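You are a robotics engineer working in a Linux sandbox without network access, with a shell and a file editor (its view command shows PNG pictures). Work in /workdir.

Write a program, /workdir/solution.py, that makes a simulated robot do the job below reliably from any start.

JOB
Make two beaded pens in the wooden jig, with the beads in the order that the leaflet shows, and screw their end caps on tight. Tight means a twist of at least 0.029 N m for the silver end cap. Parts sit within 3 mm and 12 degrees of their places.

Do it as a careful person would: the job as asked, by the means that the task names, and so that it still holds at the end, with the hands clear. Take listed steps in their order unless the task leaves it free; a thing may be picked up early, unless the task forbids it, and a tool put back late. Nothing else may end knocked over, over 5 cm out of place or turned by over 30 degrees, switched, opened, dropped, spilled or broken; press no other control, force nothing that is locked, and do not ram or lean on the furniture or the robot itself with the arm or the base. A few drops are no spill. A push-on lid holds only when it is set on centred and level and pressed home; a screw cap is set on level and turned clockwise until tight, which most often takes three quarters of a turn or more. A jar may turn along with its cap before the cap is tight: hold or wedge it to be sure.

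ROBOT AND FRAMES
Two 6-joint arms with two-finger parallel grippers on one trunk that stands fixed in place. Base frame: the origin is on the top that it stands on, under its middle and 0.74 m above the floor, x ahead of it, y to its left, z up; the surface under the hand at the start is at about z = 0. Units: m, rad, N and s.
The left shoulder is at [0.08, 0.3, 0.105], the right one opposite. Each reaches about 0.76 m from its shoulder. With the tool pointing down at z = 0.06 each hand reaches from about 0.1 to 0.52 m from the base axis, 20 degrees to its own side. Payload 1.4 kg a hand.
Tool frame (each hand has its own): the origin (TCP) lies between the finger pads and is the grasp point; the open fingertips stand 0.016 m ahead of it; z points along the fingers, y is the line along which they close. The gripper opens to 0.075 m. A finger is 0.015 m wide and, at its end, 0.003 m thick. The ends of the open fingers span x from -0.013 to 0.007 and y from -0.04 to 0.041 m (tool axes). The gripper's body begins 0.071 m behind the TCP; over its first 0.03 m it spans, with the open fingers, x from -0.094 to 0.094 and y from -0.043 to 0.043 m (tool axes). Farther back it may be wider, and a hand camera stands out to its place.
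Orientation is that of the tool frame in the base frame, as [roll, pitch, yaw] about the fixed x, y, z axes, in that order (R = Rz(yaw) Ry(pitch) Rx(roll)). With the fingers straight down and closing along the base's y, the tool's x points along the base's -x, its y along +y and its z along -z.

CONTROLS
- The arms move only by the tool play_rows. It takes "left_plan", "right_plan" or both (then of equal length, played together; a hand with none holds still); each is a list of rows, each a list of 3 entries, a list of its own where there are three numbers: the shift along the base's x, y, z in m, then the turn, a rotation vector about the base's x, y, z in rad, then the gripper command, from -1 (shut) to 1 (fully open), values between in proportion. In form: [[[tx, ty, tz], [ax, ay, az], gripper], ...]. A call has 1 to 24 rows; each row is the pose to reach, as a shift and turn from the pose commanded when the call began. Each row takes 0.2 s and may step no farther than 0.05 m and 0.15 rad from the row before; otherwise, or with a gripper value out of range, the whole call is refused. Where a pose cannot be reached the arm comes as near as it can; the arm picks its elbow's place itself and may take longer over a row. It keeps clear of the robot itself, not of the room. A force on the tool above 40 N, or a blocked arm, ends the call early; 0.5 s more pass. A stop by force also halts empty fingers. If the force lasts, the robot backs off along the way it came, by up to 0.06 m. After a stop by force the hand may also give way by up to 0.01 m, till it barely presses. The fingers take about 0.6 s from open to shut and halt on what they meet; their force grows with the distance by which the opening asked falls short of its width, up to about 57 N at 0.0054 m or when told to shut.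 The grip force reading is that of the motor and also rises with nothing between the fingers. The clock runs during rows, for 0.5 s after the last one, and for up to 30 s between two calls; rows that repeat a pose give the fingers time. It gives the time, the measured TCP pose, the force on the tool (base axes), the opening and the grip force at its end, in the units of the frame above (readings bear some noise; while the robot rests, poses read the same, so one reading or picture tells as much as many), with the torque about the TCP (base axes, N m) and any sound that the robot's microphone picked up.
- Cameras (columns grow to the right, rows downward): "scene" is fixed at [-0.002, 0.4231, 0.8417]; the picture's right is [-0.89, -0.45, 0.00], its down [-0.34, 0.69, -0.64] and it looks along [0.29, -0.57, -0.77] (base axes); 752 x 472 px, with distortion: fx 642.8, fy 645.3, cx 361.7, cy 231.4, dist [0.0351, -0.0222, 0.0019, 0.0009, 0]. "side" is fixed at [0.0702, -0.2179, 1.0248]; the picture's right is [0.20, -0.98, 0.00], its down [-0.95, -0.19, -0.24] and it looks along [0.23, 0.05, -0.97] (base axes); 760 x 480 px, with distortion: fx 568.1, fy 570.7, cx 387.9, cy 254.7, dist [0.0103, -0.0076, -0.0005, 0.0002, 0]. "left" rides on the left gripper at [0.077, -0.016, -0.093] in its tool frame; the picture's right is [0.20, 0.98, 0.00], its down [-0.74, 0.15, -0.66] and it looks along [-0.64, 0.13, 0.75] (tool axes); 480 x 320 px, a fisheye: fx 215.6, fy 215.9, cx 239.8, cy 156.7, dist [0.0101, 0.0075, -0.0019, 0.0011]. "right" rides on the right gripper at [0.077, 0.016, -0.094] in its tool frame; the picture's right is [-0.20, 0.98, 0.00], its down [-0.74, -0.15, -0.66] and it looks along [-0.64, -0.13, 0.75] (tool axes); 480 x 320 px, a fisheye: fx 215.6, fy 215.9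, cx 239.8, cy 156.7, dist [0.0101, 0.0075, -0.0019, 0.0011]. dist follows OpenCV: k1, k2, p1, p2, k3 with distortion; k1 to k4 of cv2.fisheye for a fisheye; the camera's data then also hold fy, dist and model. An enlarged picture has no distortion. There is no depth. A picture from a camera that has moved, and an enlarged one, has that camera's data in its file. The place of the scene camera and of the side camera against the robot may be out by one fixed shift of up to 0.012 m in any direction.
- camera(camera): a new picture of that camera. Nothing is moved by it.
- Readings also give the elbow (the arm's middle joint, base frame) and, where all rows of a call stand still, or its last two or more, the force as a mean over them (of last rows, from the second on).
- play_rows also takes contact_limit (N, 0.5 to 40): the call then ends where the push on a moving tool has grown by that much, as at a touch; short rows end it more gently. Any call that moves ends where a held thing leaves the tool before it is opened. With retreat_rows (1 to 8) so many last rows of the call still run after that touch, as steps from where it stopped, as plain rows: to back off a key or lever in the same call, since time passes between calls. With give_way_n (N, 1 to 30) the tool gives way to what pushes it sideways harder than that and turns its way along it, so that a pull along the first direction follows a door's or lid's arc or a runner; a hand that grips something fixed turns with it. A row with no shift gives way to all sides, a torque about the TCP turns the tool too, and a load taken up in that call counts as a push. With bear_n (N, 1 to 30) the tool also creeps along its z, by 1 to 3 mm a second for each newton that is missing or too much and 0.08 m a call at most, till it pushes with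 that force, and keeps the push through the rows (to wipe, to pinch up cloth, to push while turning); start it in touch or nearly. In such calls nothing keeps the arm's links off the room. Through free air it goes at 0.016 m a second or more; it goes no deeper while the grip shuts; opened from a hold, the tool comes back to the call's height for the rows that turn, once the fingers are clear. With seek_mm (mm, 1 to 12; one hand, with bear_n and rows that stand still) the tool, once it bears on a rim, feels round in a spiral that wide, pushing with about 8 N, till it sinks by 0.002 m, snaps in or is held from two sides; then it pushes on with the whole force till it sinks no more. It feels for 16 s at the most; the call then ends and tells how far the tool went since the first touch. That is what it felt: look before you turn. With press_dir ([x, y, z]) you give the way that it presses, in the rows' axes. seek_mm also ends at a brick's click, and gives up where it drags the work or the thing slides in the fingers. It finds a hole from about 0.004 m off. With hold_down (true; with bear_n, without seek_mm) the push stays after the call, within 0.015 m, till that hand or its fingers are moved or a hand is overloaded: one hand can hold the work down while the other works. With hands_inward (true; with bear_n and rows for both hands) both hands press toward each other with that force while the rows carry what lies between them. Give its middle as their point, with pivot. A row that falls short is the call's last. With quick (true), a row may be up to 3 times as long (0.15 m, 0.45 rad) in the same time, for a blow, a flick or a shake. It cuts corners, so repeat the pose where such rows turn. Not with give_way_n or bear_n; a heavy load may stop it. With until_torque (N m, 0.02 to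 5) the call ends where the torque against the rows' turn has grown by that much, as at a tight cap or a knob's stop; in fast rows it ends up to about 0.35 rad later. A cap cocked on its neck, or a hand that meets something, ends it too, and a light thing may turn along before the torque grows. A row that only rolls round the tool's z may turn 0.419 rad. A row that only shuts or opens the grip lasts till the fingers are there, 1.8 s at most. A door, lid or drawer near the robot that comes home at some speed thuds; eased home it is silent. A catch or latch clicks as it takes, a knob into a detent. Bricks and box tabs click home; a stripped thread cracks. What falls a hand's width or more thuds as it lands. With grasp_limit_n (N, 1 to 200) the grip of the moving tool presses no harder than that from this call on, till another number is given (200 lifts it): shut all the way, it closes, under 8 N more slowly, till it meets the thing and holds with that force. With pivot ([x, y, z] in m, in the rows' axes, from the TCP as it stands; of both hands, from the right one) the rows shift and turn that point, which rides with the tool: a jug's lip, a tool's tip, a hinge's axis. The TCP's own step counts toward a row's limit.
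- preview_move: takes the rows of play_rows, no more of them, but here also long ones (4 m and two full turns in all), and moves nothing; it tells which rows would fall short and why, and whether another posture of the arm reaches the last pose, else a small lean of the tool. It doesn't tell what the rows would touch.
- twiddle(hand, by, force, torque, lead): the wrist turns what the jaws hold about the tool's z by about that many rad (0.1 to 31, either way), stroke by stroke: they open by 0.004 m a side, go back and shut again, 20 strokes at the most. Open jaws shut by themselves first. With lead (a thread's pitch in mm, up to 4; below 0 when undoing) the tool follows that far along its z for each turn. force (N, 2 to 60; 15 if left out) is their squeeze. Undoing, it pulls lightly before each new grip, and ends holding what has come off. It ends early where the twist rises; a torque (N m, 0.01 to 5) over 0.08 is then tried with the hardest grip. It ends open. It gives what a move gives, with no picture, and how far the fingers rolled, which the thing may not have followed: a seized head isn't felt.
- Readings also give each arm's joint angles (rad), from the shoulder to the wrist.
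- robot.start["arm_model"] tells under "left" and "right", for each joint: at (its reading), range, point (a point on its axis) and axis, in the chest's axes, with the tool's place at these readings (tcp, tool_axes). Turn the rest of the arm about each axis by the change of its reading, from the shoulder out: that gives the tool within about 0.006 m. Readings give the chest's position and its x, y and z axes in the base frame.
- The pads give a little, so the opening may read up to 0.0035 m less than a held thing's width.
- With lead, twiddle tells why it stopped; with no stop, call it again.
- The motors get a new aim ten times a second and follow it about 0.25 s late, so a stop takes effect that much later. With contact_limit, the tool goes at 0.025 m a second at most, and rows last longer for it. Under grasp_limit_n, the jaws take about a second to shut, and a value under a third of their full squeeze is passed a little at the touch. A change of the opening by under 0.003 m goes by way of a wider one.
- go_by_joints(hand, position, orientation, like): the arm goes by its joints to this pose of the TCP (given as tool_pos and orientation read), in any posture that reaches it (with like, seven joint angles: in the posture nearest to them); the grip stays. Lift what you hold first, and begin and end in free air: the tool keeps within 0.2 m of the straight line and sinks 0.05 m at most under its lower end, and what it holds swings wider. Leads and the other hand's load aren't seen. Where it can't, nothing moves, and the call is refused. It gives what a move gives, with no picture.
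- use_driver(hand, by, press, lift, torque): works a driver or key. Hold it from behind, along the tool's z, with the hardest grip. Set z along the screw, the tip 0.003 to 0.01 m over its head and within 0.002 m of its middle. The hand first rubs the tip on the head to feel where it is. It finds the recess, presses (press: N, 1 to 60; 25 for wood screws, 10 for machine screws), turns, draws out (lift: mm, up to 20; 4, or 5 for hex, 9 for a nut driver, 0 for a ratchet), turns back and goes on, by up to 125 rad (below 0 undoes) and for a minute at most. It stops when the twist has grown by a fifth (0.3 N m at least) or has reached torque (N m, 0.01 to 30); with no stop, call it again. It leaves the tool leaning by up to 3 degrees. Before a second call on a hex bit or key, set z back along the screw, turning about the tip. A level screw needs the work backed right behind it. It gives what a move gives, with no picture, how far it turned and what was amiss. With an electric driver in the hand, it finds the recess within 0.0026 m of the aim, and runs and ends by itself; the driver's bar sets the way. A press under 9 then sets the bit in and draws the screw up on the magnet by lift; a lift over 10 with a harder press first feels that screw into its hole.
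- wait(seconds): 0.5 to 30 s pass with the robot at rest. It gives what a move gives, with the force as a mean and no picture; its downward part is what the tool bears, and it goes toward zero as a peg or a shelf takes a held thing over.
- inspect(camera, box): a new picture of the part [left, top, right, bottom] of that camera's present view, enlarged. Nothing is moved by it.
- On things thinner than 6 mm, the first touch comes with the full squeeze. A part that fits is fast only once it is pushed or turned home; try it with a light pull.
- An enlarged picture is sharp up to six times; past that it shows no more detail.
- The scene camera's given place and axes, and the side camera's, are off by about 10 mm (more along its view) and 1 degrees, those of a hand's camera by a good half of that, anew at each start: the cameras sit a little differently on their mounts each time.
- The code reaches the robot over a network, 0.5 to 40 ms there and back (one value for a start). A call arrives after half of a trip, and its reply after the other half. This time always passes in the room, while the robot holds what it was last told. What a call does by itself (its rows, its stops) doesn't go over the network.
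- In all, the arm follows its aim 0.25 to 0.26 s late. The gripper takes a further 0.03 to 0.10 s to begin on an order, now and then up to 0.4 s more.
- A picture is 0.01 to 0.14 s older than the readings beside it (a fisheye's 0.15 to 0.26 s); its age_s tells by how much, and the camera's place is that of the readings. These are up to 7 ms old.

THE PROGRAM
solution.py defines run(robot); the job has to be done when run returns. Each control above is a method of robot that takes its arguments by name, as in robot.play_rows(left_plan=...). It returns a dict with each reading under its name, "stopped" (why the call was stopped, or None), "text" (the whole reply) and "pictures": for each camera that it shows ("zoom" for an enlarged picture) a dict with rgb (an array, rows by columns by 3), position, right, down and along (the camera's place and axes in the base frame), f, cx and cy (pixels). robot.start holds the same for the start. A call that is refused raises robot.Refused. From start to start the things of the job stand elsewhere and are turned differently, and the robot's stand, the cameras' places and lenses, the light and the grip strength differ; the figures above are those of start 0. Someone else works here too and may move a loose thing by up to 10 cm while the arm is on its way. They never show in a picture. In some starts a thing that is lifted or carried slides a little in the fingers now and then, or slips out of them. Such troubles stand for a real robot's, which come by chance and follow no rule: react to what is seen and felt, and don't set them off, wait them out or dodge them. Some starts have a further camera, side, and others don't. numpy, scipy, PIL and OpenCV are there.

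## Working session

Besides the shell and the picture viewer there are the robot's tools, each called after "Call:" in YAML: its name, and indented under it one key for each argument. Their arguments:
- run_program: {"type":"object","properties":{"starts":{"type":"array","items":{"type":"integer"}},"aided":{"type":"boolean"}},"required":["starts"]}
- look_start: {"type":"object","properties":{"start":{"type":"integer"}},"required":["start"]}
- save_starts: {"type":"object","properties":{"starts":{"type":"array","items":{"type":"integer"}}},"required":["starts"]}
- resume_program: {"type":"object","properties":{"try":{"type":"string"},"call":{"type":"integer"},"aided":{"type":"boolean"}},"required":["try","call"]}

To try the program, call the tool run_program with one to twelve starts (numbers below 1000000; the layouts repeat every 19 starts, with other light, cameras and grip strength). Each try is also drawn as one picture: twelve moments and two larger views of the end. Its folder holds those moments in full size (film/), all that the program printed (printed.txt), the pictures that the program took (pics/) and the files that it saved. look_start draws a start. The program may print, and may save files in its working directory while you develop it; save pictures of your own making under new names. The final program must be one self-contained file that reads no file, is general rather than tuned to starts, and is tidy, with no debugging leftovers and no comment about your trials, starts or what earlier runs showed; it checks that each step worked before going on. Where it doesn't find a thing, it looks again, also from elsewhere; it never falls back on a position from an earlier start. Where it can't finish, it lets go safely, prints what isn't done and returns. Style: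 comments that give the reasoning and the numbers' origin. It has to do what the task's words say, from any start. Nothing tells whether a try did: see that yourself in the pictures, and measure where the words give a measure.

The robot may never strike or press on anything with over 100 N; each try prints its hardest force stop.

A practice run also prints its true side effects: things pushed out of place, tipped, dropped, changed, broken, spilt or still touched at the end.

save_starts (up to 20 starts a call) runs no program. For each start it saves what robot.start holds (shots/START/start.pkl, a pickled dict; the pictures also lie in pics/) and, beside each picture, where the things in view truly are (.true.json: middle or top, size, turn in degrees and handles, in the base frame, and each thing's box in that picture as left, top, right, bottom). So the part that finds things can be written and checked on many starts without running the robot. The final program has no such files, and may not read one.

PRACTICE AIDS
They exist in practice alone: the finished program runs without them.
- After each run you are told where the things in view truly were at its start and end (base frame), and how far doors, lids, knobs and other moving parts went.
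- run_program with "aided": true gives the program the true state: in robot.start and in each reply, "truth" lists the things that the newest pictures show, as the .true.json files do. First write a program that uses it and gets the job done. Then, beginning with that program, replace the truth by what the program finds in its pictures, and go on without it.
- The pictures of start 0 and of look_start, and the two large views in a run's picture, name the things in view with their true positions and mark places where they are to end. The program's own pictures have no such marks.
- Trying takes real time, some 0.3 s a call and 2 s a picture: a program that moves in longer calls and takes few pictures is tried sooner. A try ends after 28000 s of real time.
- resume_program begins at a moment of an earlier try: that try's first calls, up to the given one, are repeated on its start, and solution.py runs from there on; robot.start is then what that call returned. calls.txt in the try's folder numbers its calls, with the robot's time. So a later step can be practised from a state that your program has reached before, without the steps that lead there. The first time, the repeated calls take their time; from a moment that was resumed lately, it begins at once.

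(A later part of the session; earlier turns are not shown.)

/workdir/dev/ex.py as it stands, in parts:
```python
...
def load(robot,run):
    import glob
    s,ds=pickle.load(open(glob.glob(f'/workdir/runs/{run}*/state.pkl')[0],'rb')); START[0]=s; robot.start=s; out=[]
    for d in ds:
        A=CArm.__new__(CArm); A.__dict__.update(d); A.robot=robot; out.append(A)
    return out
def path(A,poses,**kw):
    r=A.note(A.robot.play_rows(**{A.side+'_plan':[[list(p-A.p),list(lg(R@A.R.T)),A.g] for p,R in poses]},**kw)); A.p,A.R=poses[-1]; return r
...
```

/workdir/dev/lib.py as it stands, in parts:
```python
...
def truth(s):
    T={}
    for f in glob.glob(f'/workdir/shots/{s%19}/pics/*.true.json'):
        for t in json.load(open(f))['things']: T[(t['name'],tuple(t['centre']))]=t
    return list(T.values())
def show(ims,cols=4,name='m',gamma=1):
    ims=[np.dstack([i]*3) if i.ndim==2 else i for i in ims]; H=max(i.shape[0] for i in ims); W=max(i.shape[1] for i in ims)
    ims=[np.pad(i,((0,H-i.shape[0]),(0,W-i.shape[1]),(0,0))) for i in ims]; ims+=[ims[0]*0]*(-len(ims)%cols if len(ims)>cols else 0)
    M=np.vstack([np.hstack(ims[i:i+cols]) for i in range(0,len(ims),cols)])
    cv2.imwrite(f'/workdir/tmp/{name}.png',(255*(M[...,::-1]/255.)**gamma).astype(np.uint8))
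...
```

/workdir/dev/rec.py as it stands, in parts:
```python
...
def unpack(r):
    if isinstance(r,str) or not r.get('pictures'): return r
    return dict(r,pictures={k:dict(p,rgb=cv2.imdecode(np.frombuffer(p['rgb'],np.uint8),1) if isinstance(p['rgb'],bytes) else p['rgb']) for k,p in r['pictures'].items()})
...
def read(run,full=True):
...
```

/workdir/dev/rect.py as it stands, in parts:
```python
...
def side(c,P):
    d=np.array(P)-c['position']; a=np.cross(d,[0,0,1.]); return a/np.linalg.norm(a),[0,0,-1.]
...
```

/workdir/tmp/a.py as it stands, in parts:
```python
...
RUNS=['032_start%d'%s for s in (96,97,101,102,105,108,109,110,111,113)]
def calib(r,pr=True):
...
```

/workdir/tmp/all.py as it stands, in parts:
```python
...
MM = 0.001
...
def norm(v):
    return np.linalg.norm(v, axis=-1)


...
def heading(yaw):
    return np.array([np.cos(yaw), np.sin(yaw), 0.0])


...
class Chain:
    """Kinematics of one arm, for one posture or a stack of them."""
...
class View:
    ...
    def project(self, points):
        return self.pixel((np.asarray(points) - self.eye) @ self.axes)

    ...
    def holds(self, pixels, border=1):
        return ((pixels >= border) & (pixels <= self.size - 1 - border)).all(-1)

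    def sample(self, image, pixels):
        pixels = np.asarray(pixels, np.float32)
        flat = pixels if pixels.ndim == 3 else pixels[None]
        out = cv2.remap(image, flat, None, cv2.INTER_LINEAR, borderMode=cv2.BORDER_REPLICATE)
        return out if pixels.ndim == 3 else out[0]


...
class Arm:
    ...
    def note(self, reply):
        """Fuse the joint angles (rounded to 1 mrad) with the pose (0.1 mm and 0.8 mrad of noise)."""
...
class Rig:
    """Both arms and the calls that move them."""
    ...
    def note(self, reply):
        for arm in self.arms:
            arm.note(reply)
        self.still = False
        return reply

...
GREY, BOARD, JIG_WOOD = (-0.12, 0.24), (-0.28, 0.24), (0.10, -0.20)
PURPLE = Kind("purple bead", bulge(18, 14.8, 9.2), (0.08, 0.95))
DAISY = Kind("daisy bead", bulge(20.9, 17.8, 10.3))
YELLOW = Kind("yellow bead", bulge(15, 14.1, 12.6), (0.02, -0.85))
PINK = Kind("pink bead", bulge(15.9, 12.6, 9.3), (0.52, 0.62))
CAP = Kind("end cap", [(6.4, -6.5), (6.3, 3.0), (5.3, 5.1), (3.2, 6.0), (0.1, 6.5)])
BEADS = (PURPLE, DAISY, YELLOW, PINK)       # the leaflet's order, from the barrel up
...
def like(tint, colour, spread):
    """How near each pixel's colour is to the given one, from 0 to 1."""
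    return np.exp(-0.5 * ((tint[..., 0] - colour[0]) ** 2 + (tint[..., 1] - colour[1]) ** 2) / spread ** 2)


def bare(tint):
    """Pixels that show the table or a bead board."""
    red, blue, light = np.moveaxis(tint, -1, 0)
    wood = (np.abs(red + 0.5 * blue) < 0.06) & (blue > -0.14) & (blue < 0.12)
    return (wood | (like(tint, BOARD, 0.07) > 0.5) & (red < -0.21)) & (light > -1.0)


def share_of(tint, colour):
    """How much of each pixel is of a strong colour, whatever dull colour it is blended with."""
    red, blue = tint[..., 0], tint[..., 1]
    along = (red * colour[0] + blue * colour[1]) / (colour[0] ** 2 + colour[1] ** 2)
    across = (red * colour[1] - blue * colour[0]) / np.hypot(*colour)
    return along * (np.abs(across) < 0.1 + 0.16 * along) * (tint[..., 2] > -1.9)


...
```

View /workdir/start0/pics/000_scene.png

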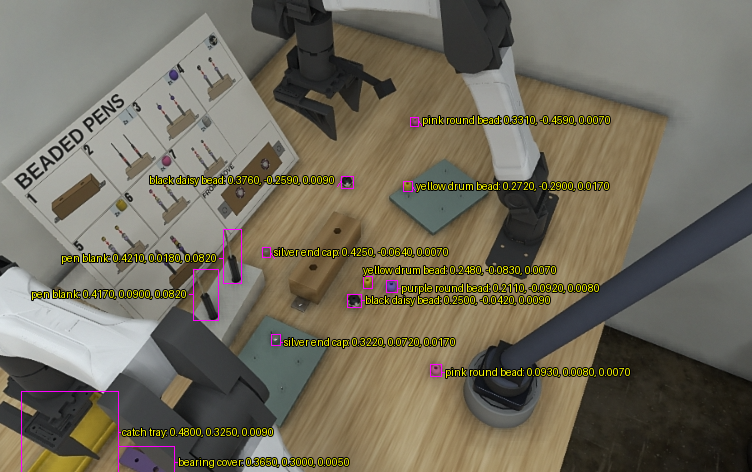

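View /workdir/start0/pics/000_side.png

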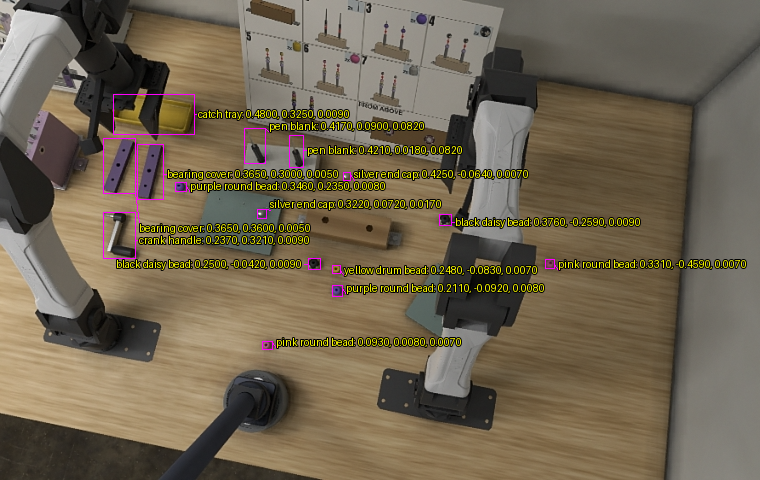

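```bash
cd /workdir; cat > tmp/l.py <<'E'
import sys; sys.path.insert(0,'dev')
from lib import *
for s in range(19):
    T=truth(s); o=[]
    for t in sorted(T,key=lambda t:t['name']):
        n=t['name']
        if n[:3] in('sil','bla','pin','yel','pur','pen'):
            c=np.array(t['centre'])*1000; o.append('%s%d,%d%s%s'%({'sil':'C','bla':'D','pin':'K','yel':'Y','pur':'P','pen':'|'}[n[:3]],c[0],c[1],'^' if 13<c[2]<40 else '','~%d'%t['tilt'] if t['tilt']>8 else ''))
    print(s,' '.join(o))
print({t['name'] for s in range(19) for t in truth(s)})
print(truth(0)[0])
E
python3 tmp/l.py; ls tmp/scene*.png
```

```text
0 D250,-42 D376,-259 |417,90 |421,18 K93,8 K331,-459 P346,235 P211,-92 C322,72^ C425,-64 Y248,-83 Y272,-290^
1 D271,288^ D178,19 |489,254 |469,185 |479,220^ K615,237 K447,119 P434,353 P244,-198 C340,360 C245,52 Y468,317 Y300,112
2 D491,81 D303,84 |483,256 |506,188 |494,222^ K443,109 K211,-235 P616,264 P183,-159 C479,-71 C448,-108~107 Y326,191^ Y386,-292
3 D499,109 D350,-234^ |518,240 |503,170 |510,205^ K279,51 K517,15 P227,63 P246,-316 C368,271 C386,-253^ Y232,-28 Y227,-202
4 D229,130 D458,-159 |492,153 |510,83 K219,65 K427,-88 P406,-131 P256,-82 C322,159^ C412,-215 Y245,-185 Y379,-44
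5 D246,-70 D267,-313 |464,183 |480,113 K299,-85 K463,-124 P562,213 P224,-129 C461,25 C471,-202 Y440,-72 Y430,-166
6 D304,6 D229,-35 |463,227 |467,155 |464,191^ K535,247 K155,-164 P260,33 P198,-116 C443,67 C191,-26 Y601,90 Y457,-199
7 D456,-62 D412,-245 |513,190 |501,119 K440,173 K227,-44~54 P684,76 P264,-245 C197,43 C419,-201 Y306,272 Y277,-122^
8 D474,158 D502,-92 |557,208 |545,137 K328,27 K482,-137 P234,197 P503,-2 C238,26 C450,-270 Y193,-62 Y257,-162
9 D421,249 D302,-26 |483,183 |468,113 K639,141 K473,-83 P327,182^ P513,-172 C391,291 C450,-233 Y218,-41 Y243,-171
10 D119,-133 D174,-241~102 |432,194 |399,130 |415,163^ K342,-22 K384,-202 P189,-129 P364,-122 C222,6 C231,-139 Y543,232 Y34,-134
11 D393,102 D199,-156 |439,329 |437,257 |437,293^ K501,321 K388,-113 P413,162 P133,-198 C262,103 C421,15 Y108,152 Y169,105
12 D214,283 D351,-158 |397,196 |394,124 |395,160^ K299,286 K311,-162 P402,-45 P386,-83 C232,-135 C325,-81 Y217,46 Y257,-387
13 D307,326^ D398,-140 |471,302 |441,237 |456,270^ K289,200 K367,-31 P167,367 P357,-203 C359,371~90 C396,56 Y235,180 Y100,26
14 D203,90 D209,-328 |494,61 |489,-10 K272,71 K251,-73 P680,-14 P257,-397 C406,149 C234,-243 Y354,58^ Y298,-135
15 D278,294 D221,-310 |446,227 |421,159 |434,193^ K375,54 K379,-6 P245,-108 P208,-247 C226,-12 C379,-166~90 Y223,72 Y388,-94
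16 D442,108 D327,-335 |491,255 |484,183 |487,219^ K620,190 K426,8 P270,153 P433,-182 C297,12 C439,-74 Y336,290^ Y266,-143
17 D394,283 D255,-297 |511,198 |542,132 K246,1 K222,-46 P443,288 P465,-236 C187,36 C159,-134 Y319,26 Y232,-181
18 D348,277^ D448,29 |491,286 |469,217 |480,252^ K289,139 K187,-76 P308,292^ P339,-249 C538,132 C201,98 Y614,168 Y405,-254
{'pen blank', 'bearing cover', 'leaflet', 'pink round bead', 'purple round bead', 'yellow drum bead', 'crank handle', 'bead board', 'pen blank rack', 'black daisy bead', 'catch tray', 'silver end cap'}
{'name': 'pen blank', 'centre': [0.417, 0.09, 0.082], 'size': [0.013, 0.011, 0.153], 'yaw': -85.0, 'tilt': 1, 'foot_top_z': [0.005, 0.158], 'box': [-11, 87, 63, 155]}
tmp/scene0.png
tmp/scene1.png
tmp/scene2.png
tmp/scene3.png
tmp/scene4.png
```

View /workdir/tmp/scene0.png

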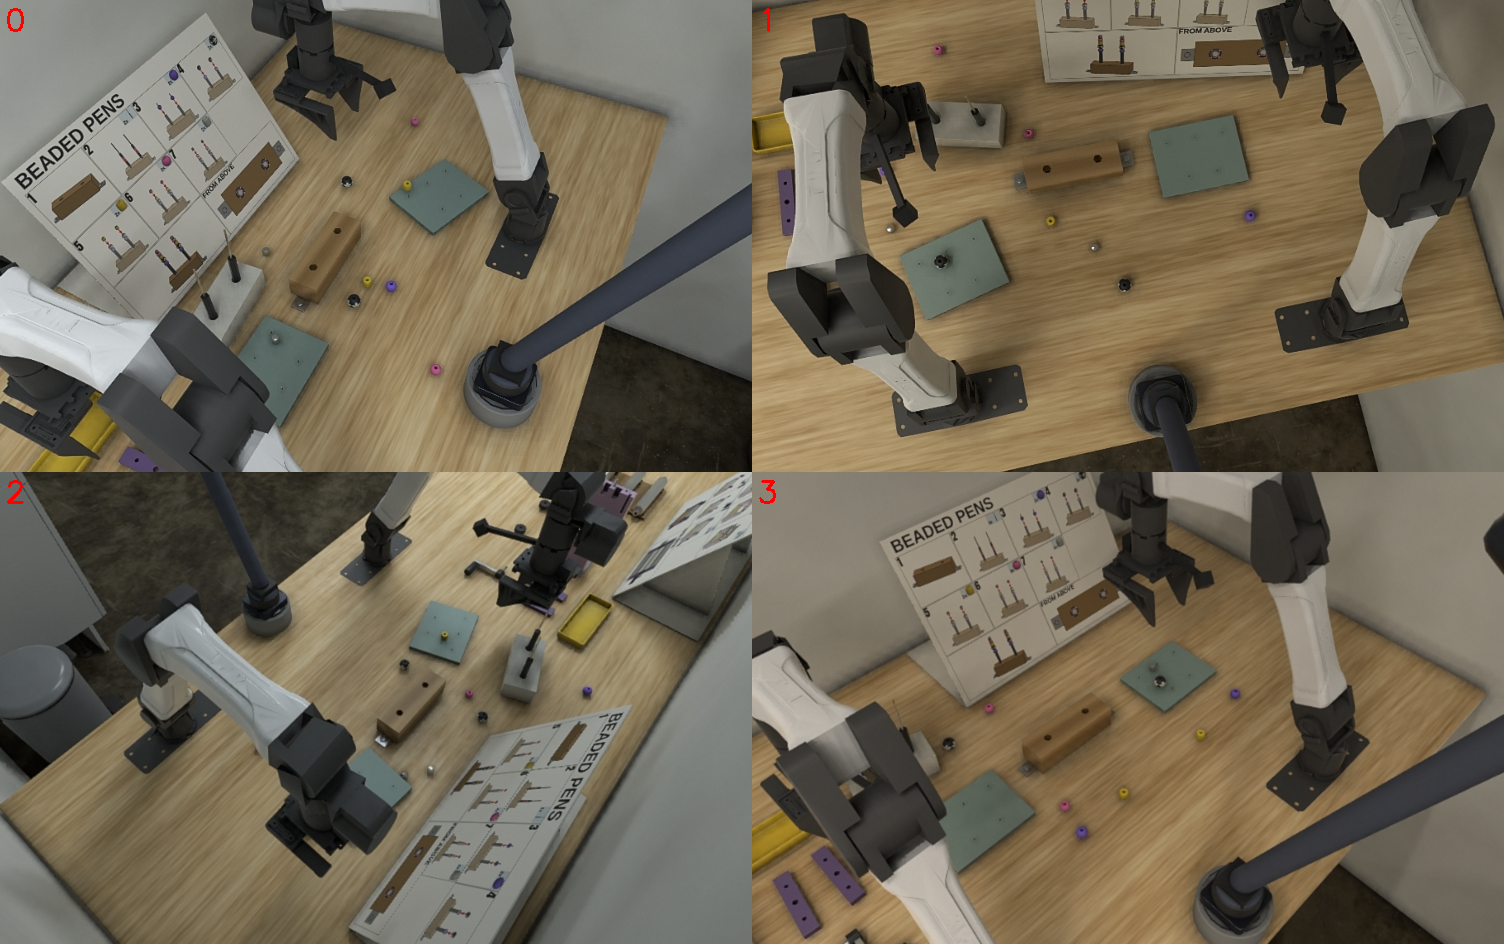

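```bash
cd /workdir; cat > tmp/l.py <<'E'
import sys; sys.path.insert(0,'dev')
from lib import *
for s in range(0,19,2):
    for t in truth(s):
        if t['name'] in('leaflet','pen blank rack'): print(s,{k:v for k,v in t.items() if k!='box'})
st=pickle.load(open('shots/0/start.pkl','rb')); c=Chain(st,'left'); print(c.low,c.high,c.rest); np.set_printoptions(precision=3); print(c.points,c.axes,c.tcp)
E
python3 tmp/l.py | cut -c1-170
```

```text
2 {'name': 'pen blank rack', 'centre': [0.494, 0.222, 0.02], 'size': [0.13, 0.06, 0.04], 'yaw': -70.0, 'tilt': 0, 'foot_top_z': [0.0, 0.04]}
6 {'name': 'pen blank rack', 'centre': [0.464, 0.191, 0.02], 'size': [0.13, 0.06, 0.04], 'yaw': -84.0, 'tilt': 0, 'foot_top_z': [0.0, 0.04]}
10 {'name': 'pen blank rack', 'centre': [0.415, 0.163, 0.02], 'size': [0.13, 0.06, 0.04], 'yaw': -115.0, 'tilt': 0, 'foot_top_z': [0.0, 0.04]}
10 {'name': 'leaflet', 'centre': [0.518, -0.167, 0.133], 'size': [0.42, 0.193, 0.265], 'yaw': -90.0, 'tilt': 0, 'foot_top_z': [0.0, 0.265]}
12 {'name': 'pen blank rack', 'centre': [0.395, 0.16, 0.02], 'size': [0.13, 0.06, 0.04], 'yaw': -90.0, 'tilt': 0, 'foot_top_z': [0.0, 0.04]}
16 {'name': 'pen blank rack', 'centre': [0.487, 0.219, 0.02], 'size': [0.13, 0.06, 0.04], 'yaw': -93.0, 'tilt': 0, 'foot_top_z': [0.0, 0.04]}
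18 {'name': 'pen blank rack', 'centre': [0.48, 0.252, 0.02], 'size': [0.13, 0.06, 0.04], 'yaw': -106.0, 'tilt': 0, 'foot_top_z': [0.0, 0.04]}
[-2.58 -1.54  0.03 -1.54  0.03 -2.06] [3.02 2.06 3.05 1.54 3.11 2.06] [0.01 0.44 1.32 1.39 1.56 0.01]
[[0.06  0.3   0.064]
 [0.08  0.3   0.105]
 [0.193 0.299 0.344]
 [0.445 0.297 0.356]
 [0.484 0.296 0.282]
 [0.444 0.297 0.247]] [[ 0.     0.    -1.   ]
 [ 0.008  1.     0.   ]
 [ 0.008  1.     0.   ]
 [ 0.008  1.     0.   ]
 [ 1.    -0.008 -0.013]
 [ 0.013  0.006  1.   ]] [0.398 0.296 0.117]
```

```bash
cd /workdir; cat > tmp/l2.py <<'E'
import sys; sys.path.insert(0,'tmp')
from a import *
rig,V,W,P,FV,cal=calib(RUNS[0],False)
show([v.rgb[::-1,::-1] for v in [W[i] for i in (4,8,10,12,1,7)]],3,gamma=0.8)
E
python3 tmp/l2.py
```

```text
(no output)
```

View /workdir/tmp/m.png

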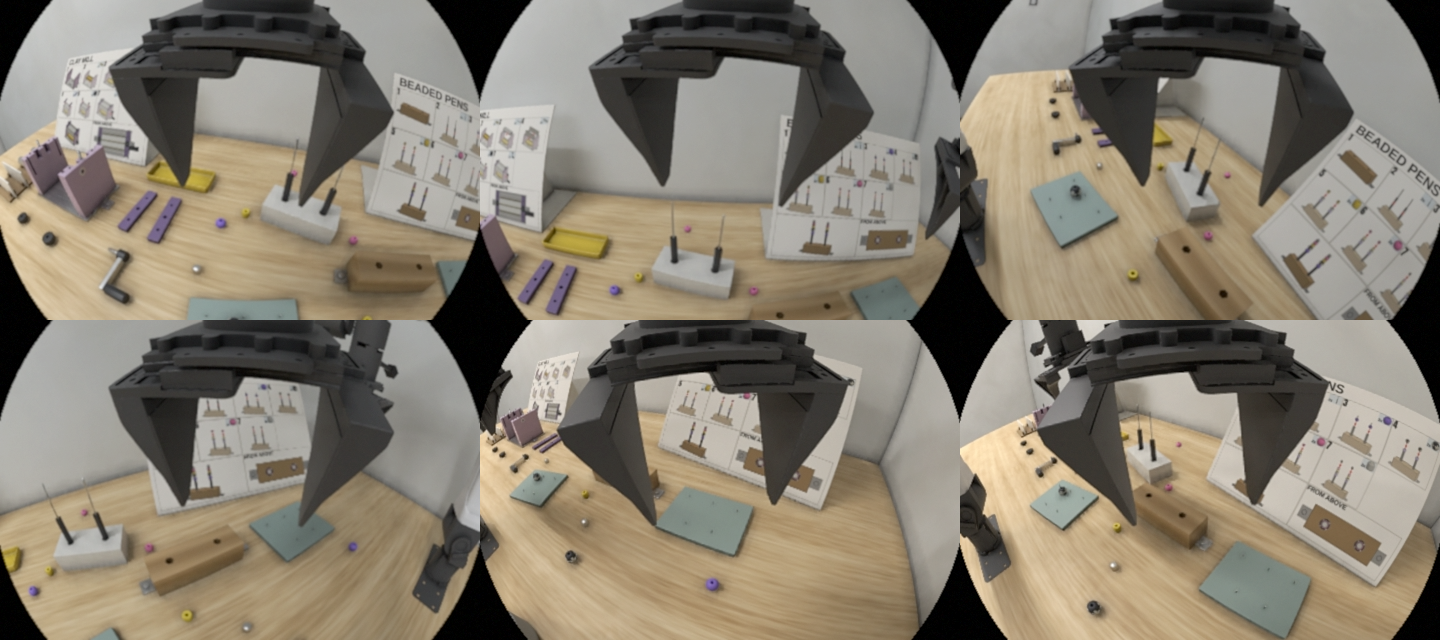

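```bash
cd /workdir; cat > src/e_scene.py <<'E'


# ---------------------------------------------------------------- the map of the table

CELL = 2 * MM
TABLE = np.dstack(np.meshgrid(np.arange(-0.04, 0.78, CELL), np.arange(-0.62, 0.62, CELL), indexing="ij"))
MIDDLE = TABLE[90:350, 150:530]         # where a jig and a rack can stand within reach of the hands
BLOCK_TOP = 40 * MM                     # of the jig and of the rack
JIG_SIZE, JIG_PITCH = np.array([150, 50, 40]) * MM, 80 * MM
RACK_SIZE, RACK_PITCH = np.array([130, 60, 40]) * MM, 72 * MM
LEAFLET_SIZE = np.array([420, 193, 265]) * MM
LAYERS = ("bare", "board", "dark", "brown", "white", PURPLE, YELLOW, PINK)


def layers(view):
    """What each pixel of a wide picture may show, in the order of LAYERS."""
    tint = view.tint()
    red, blue, light = np.moveaxis(tint, -1, 0)
    table = bare(tint)
    return np.dstack([table, table & (red < -0.18), np.clip(-light - 0.5, 0, 1), (red - blue > -0.1) & (light > -1.3),
                      (like(tint, GREY, 0.08) > 0.5) & (light > -0.5)]
                     + [np.clip(share_of(tint, kind.colour), 0, 1) for kind in LAYERS[5:]]).astype(np.float32)


def at_height(xy, height):
    return np.concatenate([xy, np.broadcast_to(np.asarray(height)[..., None], xy.shape[:-1] + (1,))], -1)


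def overhead(views, xy, heights):
    """Wide pictures laid over one another on level planes. What lies in a plane comes out sharp."""
    sums = np.zeros((len(heights),) + xy.shape[:2] + (len(LAYERS) + 1,), np.float32)
    for view in views:
        image = np.dstack([layers(view), np.ones_like(view.arm.clear)]) * view.arm.clear[..., None]
        for total, height in zip(sums, heights):
            points = at_height(xy, height)
            pixels = view.project(points)
            total += view.sample(image, pixels) * (view.holds(pixels) / norm(points - view.eye) ** 3)[..., None]
    return [dict(zip(LAYERS, np.moveaxis(total[..., :-1] / (total[..., -1:] + 1e-6), -1, 0)), seen=total[..., -1] > 1)
            for total in sums]


def around(layer, inner, outer):
    """The mean of a layer between two radii about each cell."""
    reach = int(outer / CELL)
    radius = np.hypot(*np.mgrid[-reach:reach + 1, -reach:reach + 1]) * CELL
    kernel = ((radius >= inner) & (radius <= outer)).astype(np.float32)
    return cv2.filter2D(layer.astype(np.float32), -1, kernel / kernel.sum())


def peaks(score, xy, least):
    """Scores and places of the highest points of a map, the best first."""
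    tops = (score == ndimage.maximum_filter(score, 11)) & (score > least)
    order = np.argsort(-score[tops])
    return list(zip(score[tops][order], xy[tops][order]))


def best_pair(spots, pitch):
    pairs = [(min(a[0], b[0]), sorted([a[1], b[1]], key=lambda p: p[1]))
             for a, b in itertools.combinations(spots[:12], 2) if abs(norm(a[1] - b[1]) - pitch) < 7 * MM]
    return max(pairs, key=lambda pair: pair[0])[1] if pairs else []


def find_holes(views):
    """The jig's holes: two dark spots in brown wood."""
    top, = overhead(views, MIDDLE, [BLOCK_TOP])
    score = around(top["dark"], 0, 4.5 * MM) - around(top["dark"], 9 * MM, 16 * MM)
    return best_pair(peaks(score * around(top["brown"], 9 * MM, 16 * MM) ** 2, MIDDLE, 0.2), JIG_PITCH)


def find_barrels(views):
    """Upright black barrels: dark at all heights, with a white rack or the jig under them."""
    top, *above = overhead(views, MIDDLE, [BLOCK_TOP, 0.05, 0.068, 0.085])
    dark = np.min([layer["dark"] for layer in above], 0)
    score = around(dark, 0, 4.5 * MM) - around(dark, 12 * MM, 20 * MM)
    return peaks(score * (around(top["white"], 12 * MM, 24 * MM) > 0.3), MIDDLE, 0.3)


def find_parts(low, high):
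    """Likely places of each kind, the likeliest first, from the maps for parts on the table and on boards."""
    on_board = around(low["board"], 16 * MM, 24 * MM) > 0.45
    found = {}
    for kind in BEADS + (CAP,):
        scores = []
        for maps in (low, high):
            odd = 1 - maps["bare"]
            layer = maps[kind] if kind.colour else maps["dark"] if kind is DAISY else \
                odd * np.clip(1 - 2 * np.max([maps[k] for k in LAYERS[5:]], 0), 0, 1)
            rim = kind.radius + 5 * MM, kind.radius + 11 * MM
            scores.append((around(layer, 0, 0.75 * kind.radius) - 2 * around(layer, *rim))
                          * (around(maps["bare"], *rim) > 0.5))
        found[kind] = peaks(np.where(on_board, scores[1], scores[0]), TABLE, 0.15)
    return found


def find_leaflet(low, jig):
    """The middle of the leaflet's foot and the way it faces: a straight edge behind the jig with table before it."""
    table, best = low["bare"], None
    half = int(LEAFLET_SIZE[0] / 2 / CELL)
    kernel = np.zeros((2 * half + 41,) * 2, np.float32)
    middle = half + 20
    kernel[middle - 8:middle, 20:-20] = 1
    kernel[middle:middle + 8, 20:-20] = -1
    kernel[middle:middle + 30, 10:20] = kernel[middle:middle + 30, -20:-10] = 1
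    kernel[middle:middle + 30, 20:30] = kernel[middle:middle + 30, -30:-20] = -1
    ahead = (TABLE[..., 0] > jig[0] + 0.04) & (TABLE[..., 0] < jig[0] + 0.25) & (np.abs(TABLE[..., 1] - jig[1]) < 0.3)
    for degrees in range(-16, 17):
        turned = cv2.warpAffine(kernel, cv2.getRotationMatrix2D((middle, middle), degrees, 1), kernel.shape)
        score = cv2.filter2D(table, -1, turned, borderType=cv2.BORDER_CONSTANT) * ahead
        if best is None or score.max() > best[0]:
            best = score.max(), TABLE.reshape(-1, 2)[score.argmax()], np.radians(degrees)
    return best
E
cat > tmp/e.py <<'E'
import sys; sys.path.insert(0,'tmp')
from a import *
K={'pur':PURPLE,'bla':DAISY,'yel':YELLOW,'pin':PINK,'sil':CAP}
ims=[]
for r in RUNS:
    rig,V,W,P,FV,cal=calib(r,False); T=truth(int(r.split('start')[1])); t0=time.time()
    for a in rig.arms:
        m=np.any([bare(v.tint()) for v in W if v.arm is a],0).astype(np.uint8)
        a.clear=cv2.erode(cv2.morphologyEx(m,cv2.MORPH_OPEN,np.ones((5,5))),np.ones((5,5)),borderValue=0).astype(np.float32)
    low,high=overhead(W,TABLE,[0.007,0.017]); H=find_holes(W); B=find_barrels(W); F=find_parts(low,high); lf=find_leaflet(low,np.mean(H,0))
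    print(r,int(r.split('start')[1])%19,'%.1fs'%(time.time()-t0),'holes',(np.array(H)*1000).round().ravel(),'leaf %d'%lf[0],lf[1]*1000,np.degrees(lf[2]).round(),end=' pens ')
    def err(p,n): return min(norm(np.array(t['centre'][:2])-p) for t in T if t['name'].startswith(n) and 'rack' not in t['name'])*1000
    print(*['%.2f:%d'%(s,err(p,'pen')) for s,p in B[:4]])
    for n,k in K.items(): print('  ',n,*['%.2f:%d'%(s,err(p,n)) if err(p,n)<15 else '%.2f(%d,%d)'%(s,*p*1000) for s,p in F[k][:(6 if k is CAP else 3)]],end='')
    print()
    im=(np.dstack([low['bare'],low['bare'],np.maximum(low['board'],1-low['seen'])])*255).astype(np.uint8)
    e=heading(lf[2]+np.pi/2)[:2]*0.21
    px=lambda p:tuple(int(x) for x in ((p-TABLE[0,0])/CELL)[::-1])
    cv2.line(im,px(lf[1]+e),px(lf[1]-e),(255,0,0),2)
    ims.append(cv2.resize(im[::-1,::-1],None,fx=0.75,fy=0.75,interpolation=cv2.INTER_AREA))
show(ims+[(rig.arms[0].clear*255).astype(np.uint8)[::-1,::-1][:307,:465]],4)
E
python3 tmp/e.py
```

```text
032_start96 1 4.6s holes [376.  20. 378. 100.] leaf 1801 [ 488. -132.] -10.0 pens 0.52:3 0.47:3
   pur 0.90:1 0.82:4 0.18(372,448)   bla 0.54(320,476) 0.53(260,440) 0.52:5   yel 0.78:4 0.77:2   pin 0.76:3 0.58:5   sil 0.94(274,290) 0.78(178,20) 0.61:5 0.56:1 0.46(-40,-275) 0.45(260,440)
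032_start97 2 4.4s holes [378. -30. 378.  50.] leaf 1760 [ 530. -152.] 2.0 pens 0.54:2 0.52:2
   pur 0.87:3 0.48:4 0.21(462,404)   bla 0.60(274,584) 0.53:5 0.53(318,424)   yel 0.83:2 0.71:2   pin 0.91:3 0.82:1   sil 0.74(306,86) 0.65(496,84) 0.55:4 0.50(258,390) 0.42:5 0.42(318,432)
032_start101 6 4.2s holes [378. -80. 378.   0.] leaf 1764 [ 508. -178.] 2.0 pens 0.53:3 0.48:1
   pur 0.91:0 0.87:1 0.23(462,354)   bla 0.48:4 0.46:3 0.45(276,534)   yel 0.73:4 0.44:1   pin 0.86:1 0.42:5   sil 0.81(230,-33) 0.72(306,8) 0.62:2 0.56(258,344) 0.51(-40,-279) 0.48:3
032_start102 7 4.2s holes [376. -78. 376.   2.] leaf 1758 [ 528. -168.] -3.0 pens 0.59:3 0.57:2
   pur 0.90:1 0.24(458,356) 0.23(370,350)   bla 0.55(272,536) 0.54:4 0.49:4   yel 0.83:2 0.82:0   pin 0.92:0 0.83:3   sil 0.87(414,-243) 0.71(458,-59) 0.56:1 0.55:3 0.55(256,346) 0.46(316,382)
032_start105 10 4.1s holes [274. -80. 274.   0.] leaf 1798 [ 420. -170.] 0.0 pens 0.46:2 0.43:0
   pur 0.86:1 0.85:0 0.23(358,354)   bla 0.42(172,534) 0.40:4 0.38(156,342)   yel 0.75:2 0.66:2   pin 0.88:0 0.84:0   sil 0.85(172,-241) 0.75(116,-131) 0.60:1 0.53:1 0.37(216,408) 0.36(154,342)
032_start108 13 3.9s holes [278.  20. 278. 100.] leaf 1857 [448. -36.] 2.0 pens 0.46:5 0.42:5
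   pur 0.83:3 0.74:4 0.18(366,456)   bla 0.64(220,476) 0.60(160,440) 0.47:6   yel 0.84:3 0.76:4   pin 0.88:3 0.82:3   sil 0.83(310,326) 0.80(400,-139) 0.67:7 0.55(162,440) 0.49:6 0.38(-40,-281)
032_start109 14 3.4s holes [ 376. -182.  376. -102.] leaf 1663 [ 496. -276.] -4.0 pens 0.61:2 0.61:0
   pur 0.90:5 0.27(372,248) 0.27(462,252)   bla 0.56:4 0.56(274,556) 0.55:8   yel 0.87:1 0.78:2   pin 0.90:1 0.90:0   sil 0.85(208,-331) 0.69(202,88) 0.66:0 0.55:2 0.50(318,278) 0.47(258,240)
032_start110 15 3.3s holes [326. -78. 326.   2.] leaf 1749 [ 448. -232.] 0.0 pens 0.61:3 0.55:1
   pur 0.92:1 0.87:2 0.26(412,356)   bla 0.56:4 0.51(226,536) 0.49:2   yel 0.80:2 0.72:2   pin 0.81:2 0.71:2   sil 0.89(222,-309) 0.83(278,298) 0.72:2 0.52(268,382) 0.52(208,344) 0.51:4
032_start111 16 3.2s holes [376. -32. 376.  50.] leaf 1811 [ 492. -120.] 1.0 pens 0.53:2 0.49:1
   pur 0.86:0 0.80:2 0.24(462,406)   bla 0.53(318,426) 0.50(274,586) 0.47(256,390)   yel 0.84:0 0.80:3   pin 0.51:2 0.47:2   sil 0.82(326,-337) 0.72(444,108) 0.52:1 0.52:0 0.46(258,390) 0.37(318,432)
032_start113 18 3.5s holes [376.  20. 378. 102.] leaf 1860 [ 518. -116.] -8.0 pens 0.56:4 0.52:3
   pur 0.96:2 0.88:1 0.18(370,450)   bla 0.64(318,476) 0.60(258,440) 0.49(-40,284)   yel 0.75:2 0.65:4   pin 0.89:1 0.89:0   sil 0.85(350,280) 0.53:1 0.49(452,30) 0.48(258,440) 0.41:6 0.34(372,152)
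```

View /workdir/tmp/m.png

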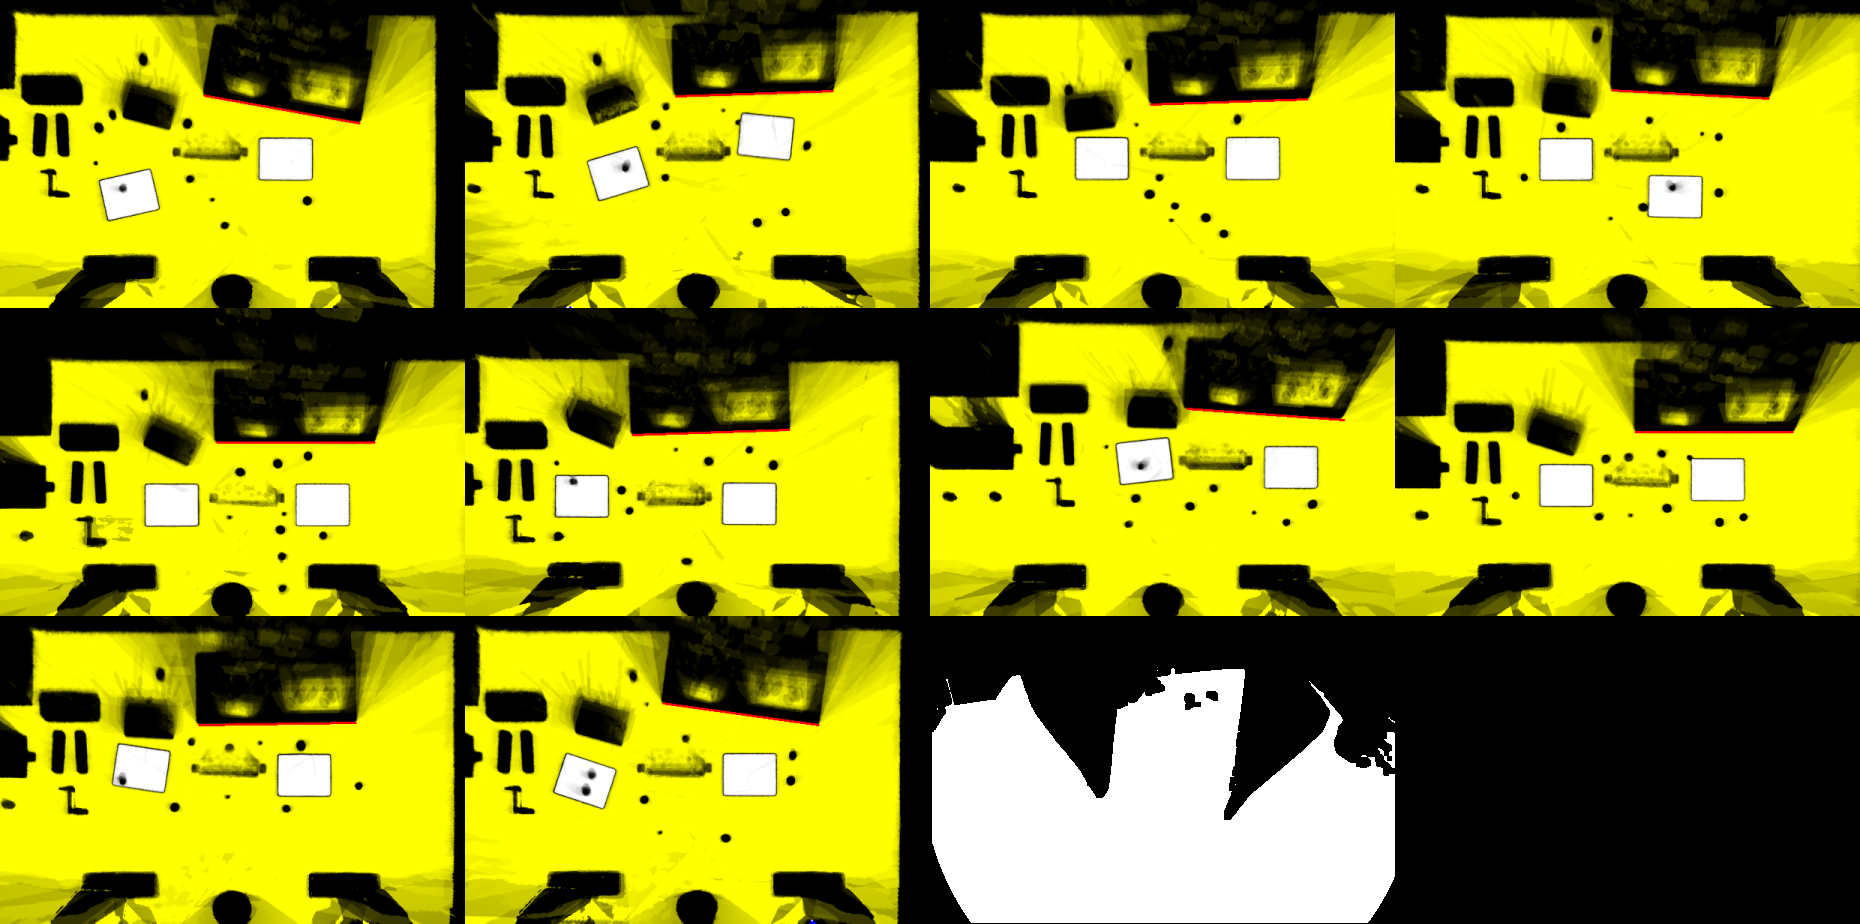

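```bash
cd /workdir; cat > tmp/f.py <<'E'
import sys; sys.path.insert(0,'tmp')
from a import *
SURVEY=np.array([(0,-0.05,1.5,1.47,1.57,0),(0.05,-0.25,1.7,1.48,1.57,1.0),(0.0,-0.45,1.9,1.48,1.57,0.0),(0.25,0,1.47,1.48,1.6,-1.4),(0.3,0.05,1.2,1.45,1.57,0),(0.75,0.15,1.3,1.48,1.85,1.4),(0.85,0.1,1.32,1.45,1.57,0),(0.7,0.1,1.37,1.48,1.5,-1.6),(1.2,-0.45,1.9,1.48,1.57,-0.3),(0.6,-0.3,1.75,1.48,1.57,0)])
oL=[2,1,0,3,4,5,6,7,8,9]; oR=[9,8,7,6,5,4,3,0,1,2]
for r in RUNS[:5]:
    log=read(r,False); rig=Rig(type('R',(),{'start':unpack(log[0])})); Q={a:[] for a in rig.arms}
    for n,k,x in log[1:]:
        if n=='camera': a=rig.arms[k['camera']=='right']; Q[a].append(a.motors)
        elif n!='inspect' and not isinstance(x,str): rig.note(x)
    for a,o in zip(rig.arms,(oL,oR)):
        aim=SURVEY[o]; res=(aim-np.array(Q[a]))[1:]*1000; d=np.diff(aim,axis=0); out=[]
        for j in range(6):
            m=abs(d[:,j])>0.015; A=np.c_[np.sign(d[m,j]),np.ones(m.sum())]; x=np.linalg.lstsq(A,res[m,j],rcond=None)[0]; out.append('%4.1f %+5.1f (%.1f)'%(*x,(res[m,j]-A@x).std()))
        print(r[4:],a.side[0],' | '.join(out))
print(Chain(log[0],'right').axes.round(1)[[0,4,5]],Chain(log[0],'right').low,Chain(log[0],'right').high)
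E
python3 tmp/f.py
```

```text
start96 l  3.8  -0.6 (2.0) |  5.5  -1.9 (3.6) |  3.7  -1.4 (3.7) |  4.7  +0.6 (1.4) |  1.9  +2.2 (2.9) |  4.9  +0.4 (1.4)
start96 r  2.0  +0.3 (1.6) |  7.6  +2.3 (2.3) |  6.7  -2.7 (2.4) |  4.2  +1.0 (1.3) |  5.1  +0.9 (0.6) |  4.4  +0.2 (3.1)
start97 l  2.9  -0.8 (2.5) |  6.3  -0.2 (2.8) |  7.6  -1.1 (3.3) |  3.3  +0.3 (1.6) |  5.0  -0.1 (2.8) |  6.3  -0.5 (2.1)
start97 r  1.2  -1.0 (2.0) |  5.1  +0.2 (2.2) |  4.5  +0.5 (1.4) |  5.2  -0.9 (1.8) |  5.7  -0.9 (1.8) |  4.7  -0.1 (2.4)
start101 l  3.9  +0.4 (3.7) |  4.3  +0.1 (3.0) |  4.3  -3.4 (2.1) |  6.4  +0.6 (0.4) |  5.3  +2.0 (2.1) |  8.3  +0.0 (4.9)
start101 r  5.3  +0.8 (1.5) |  8.4  -1.6 (4.0) |  8.5  +0.7 (4.1) |  3.6  +2.3 (3.8) |  5.3  -1.4 (2.4) |  6.3  -0.3 (2.5)
start102 l  2.8  -0.9 (2.0) |  3.8  -0.4 (2.0) |  4.5  +1.6 (6.1) |  1.2  -3.6 (4.9) |  3.8  +0.5 (2.1) |  3.9  -0.4 (3.8)
start102 r  2.5  +1.7 (2.1) |  6.4  +0.7 (1.9) |  5.9  +0.1 (2.0) |  2.9  -0.4 (2.0) |  5.6  -0.9 (2.5) |  5.1  +1.8 (3.1)
start105 l  3.7  -1.4 (1.8) |  1.6  +3.0 (6.4) |  4.8  -2.1 (10.3) | -2.0  +2.0 (4.1) |  5.6  +1.7 (3.3) |  4.2  -1.2 (2.9)
start105 r  3.5  +1.5 (2.3) |  8.5  +3.2 (3.3) |  7.0  -3.3 (7.0) | -0.7  +0.9 (2.3) |  5.6  -0.2 (1.2) |  5.9  +1.7 (3.0)
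[[ 0.  0.  1.]
 [-1. -0.  0.]
 [-0.  0. -1.]] [-2.58 -1.54  0.03 -1.54  0.03 -2.06] [3.02 2.06 3.05 1.54 3.11 2.06]
```

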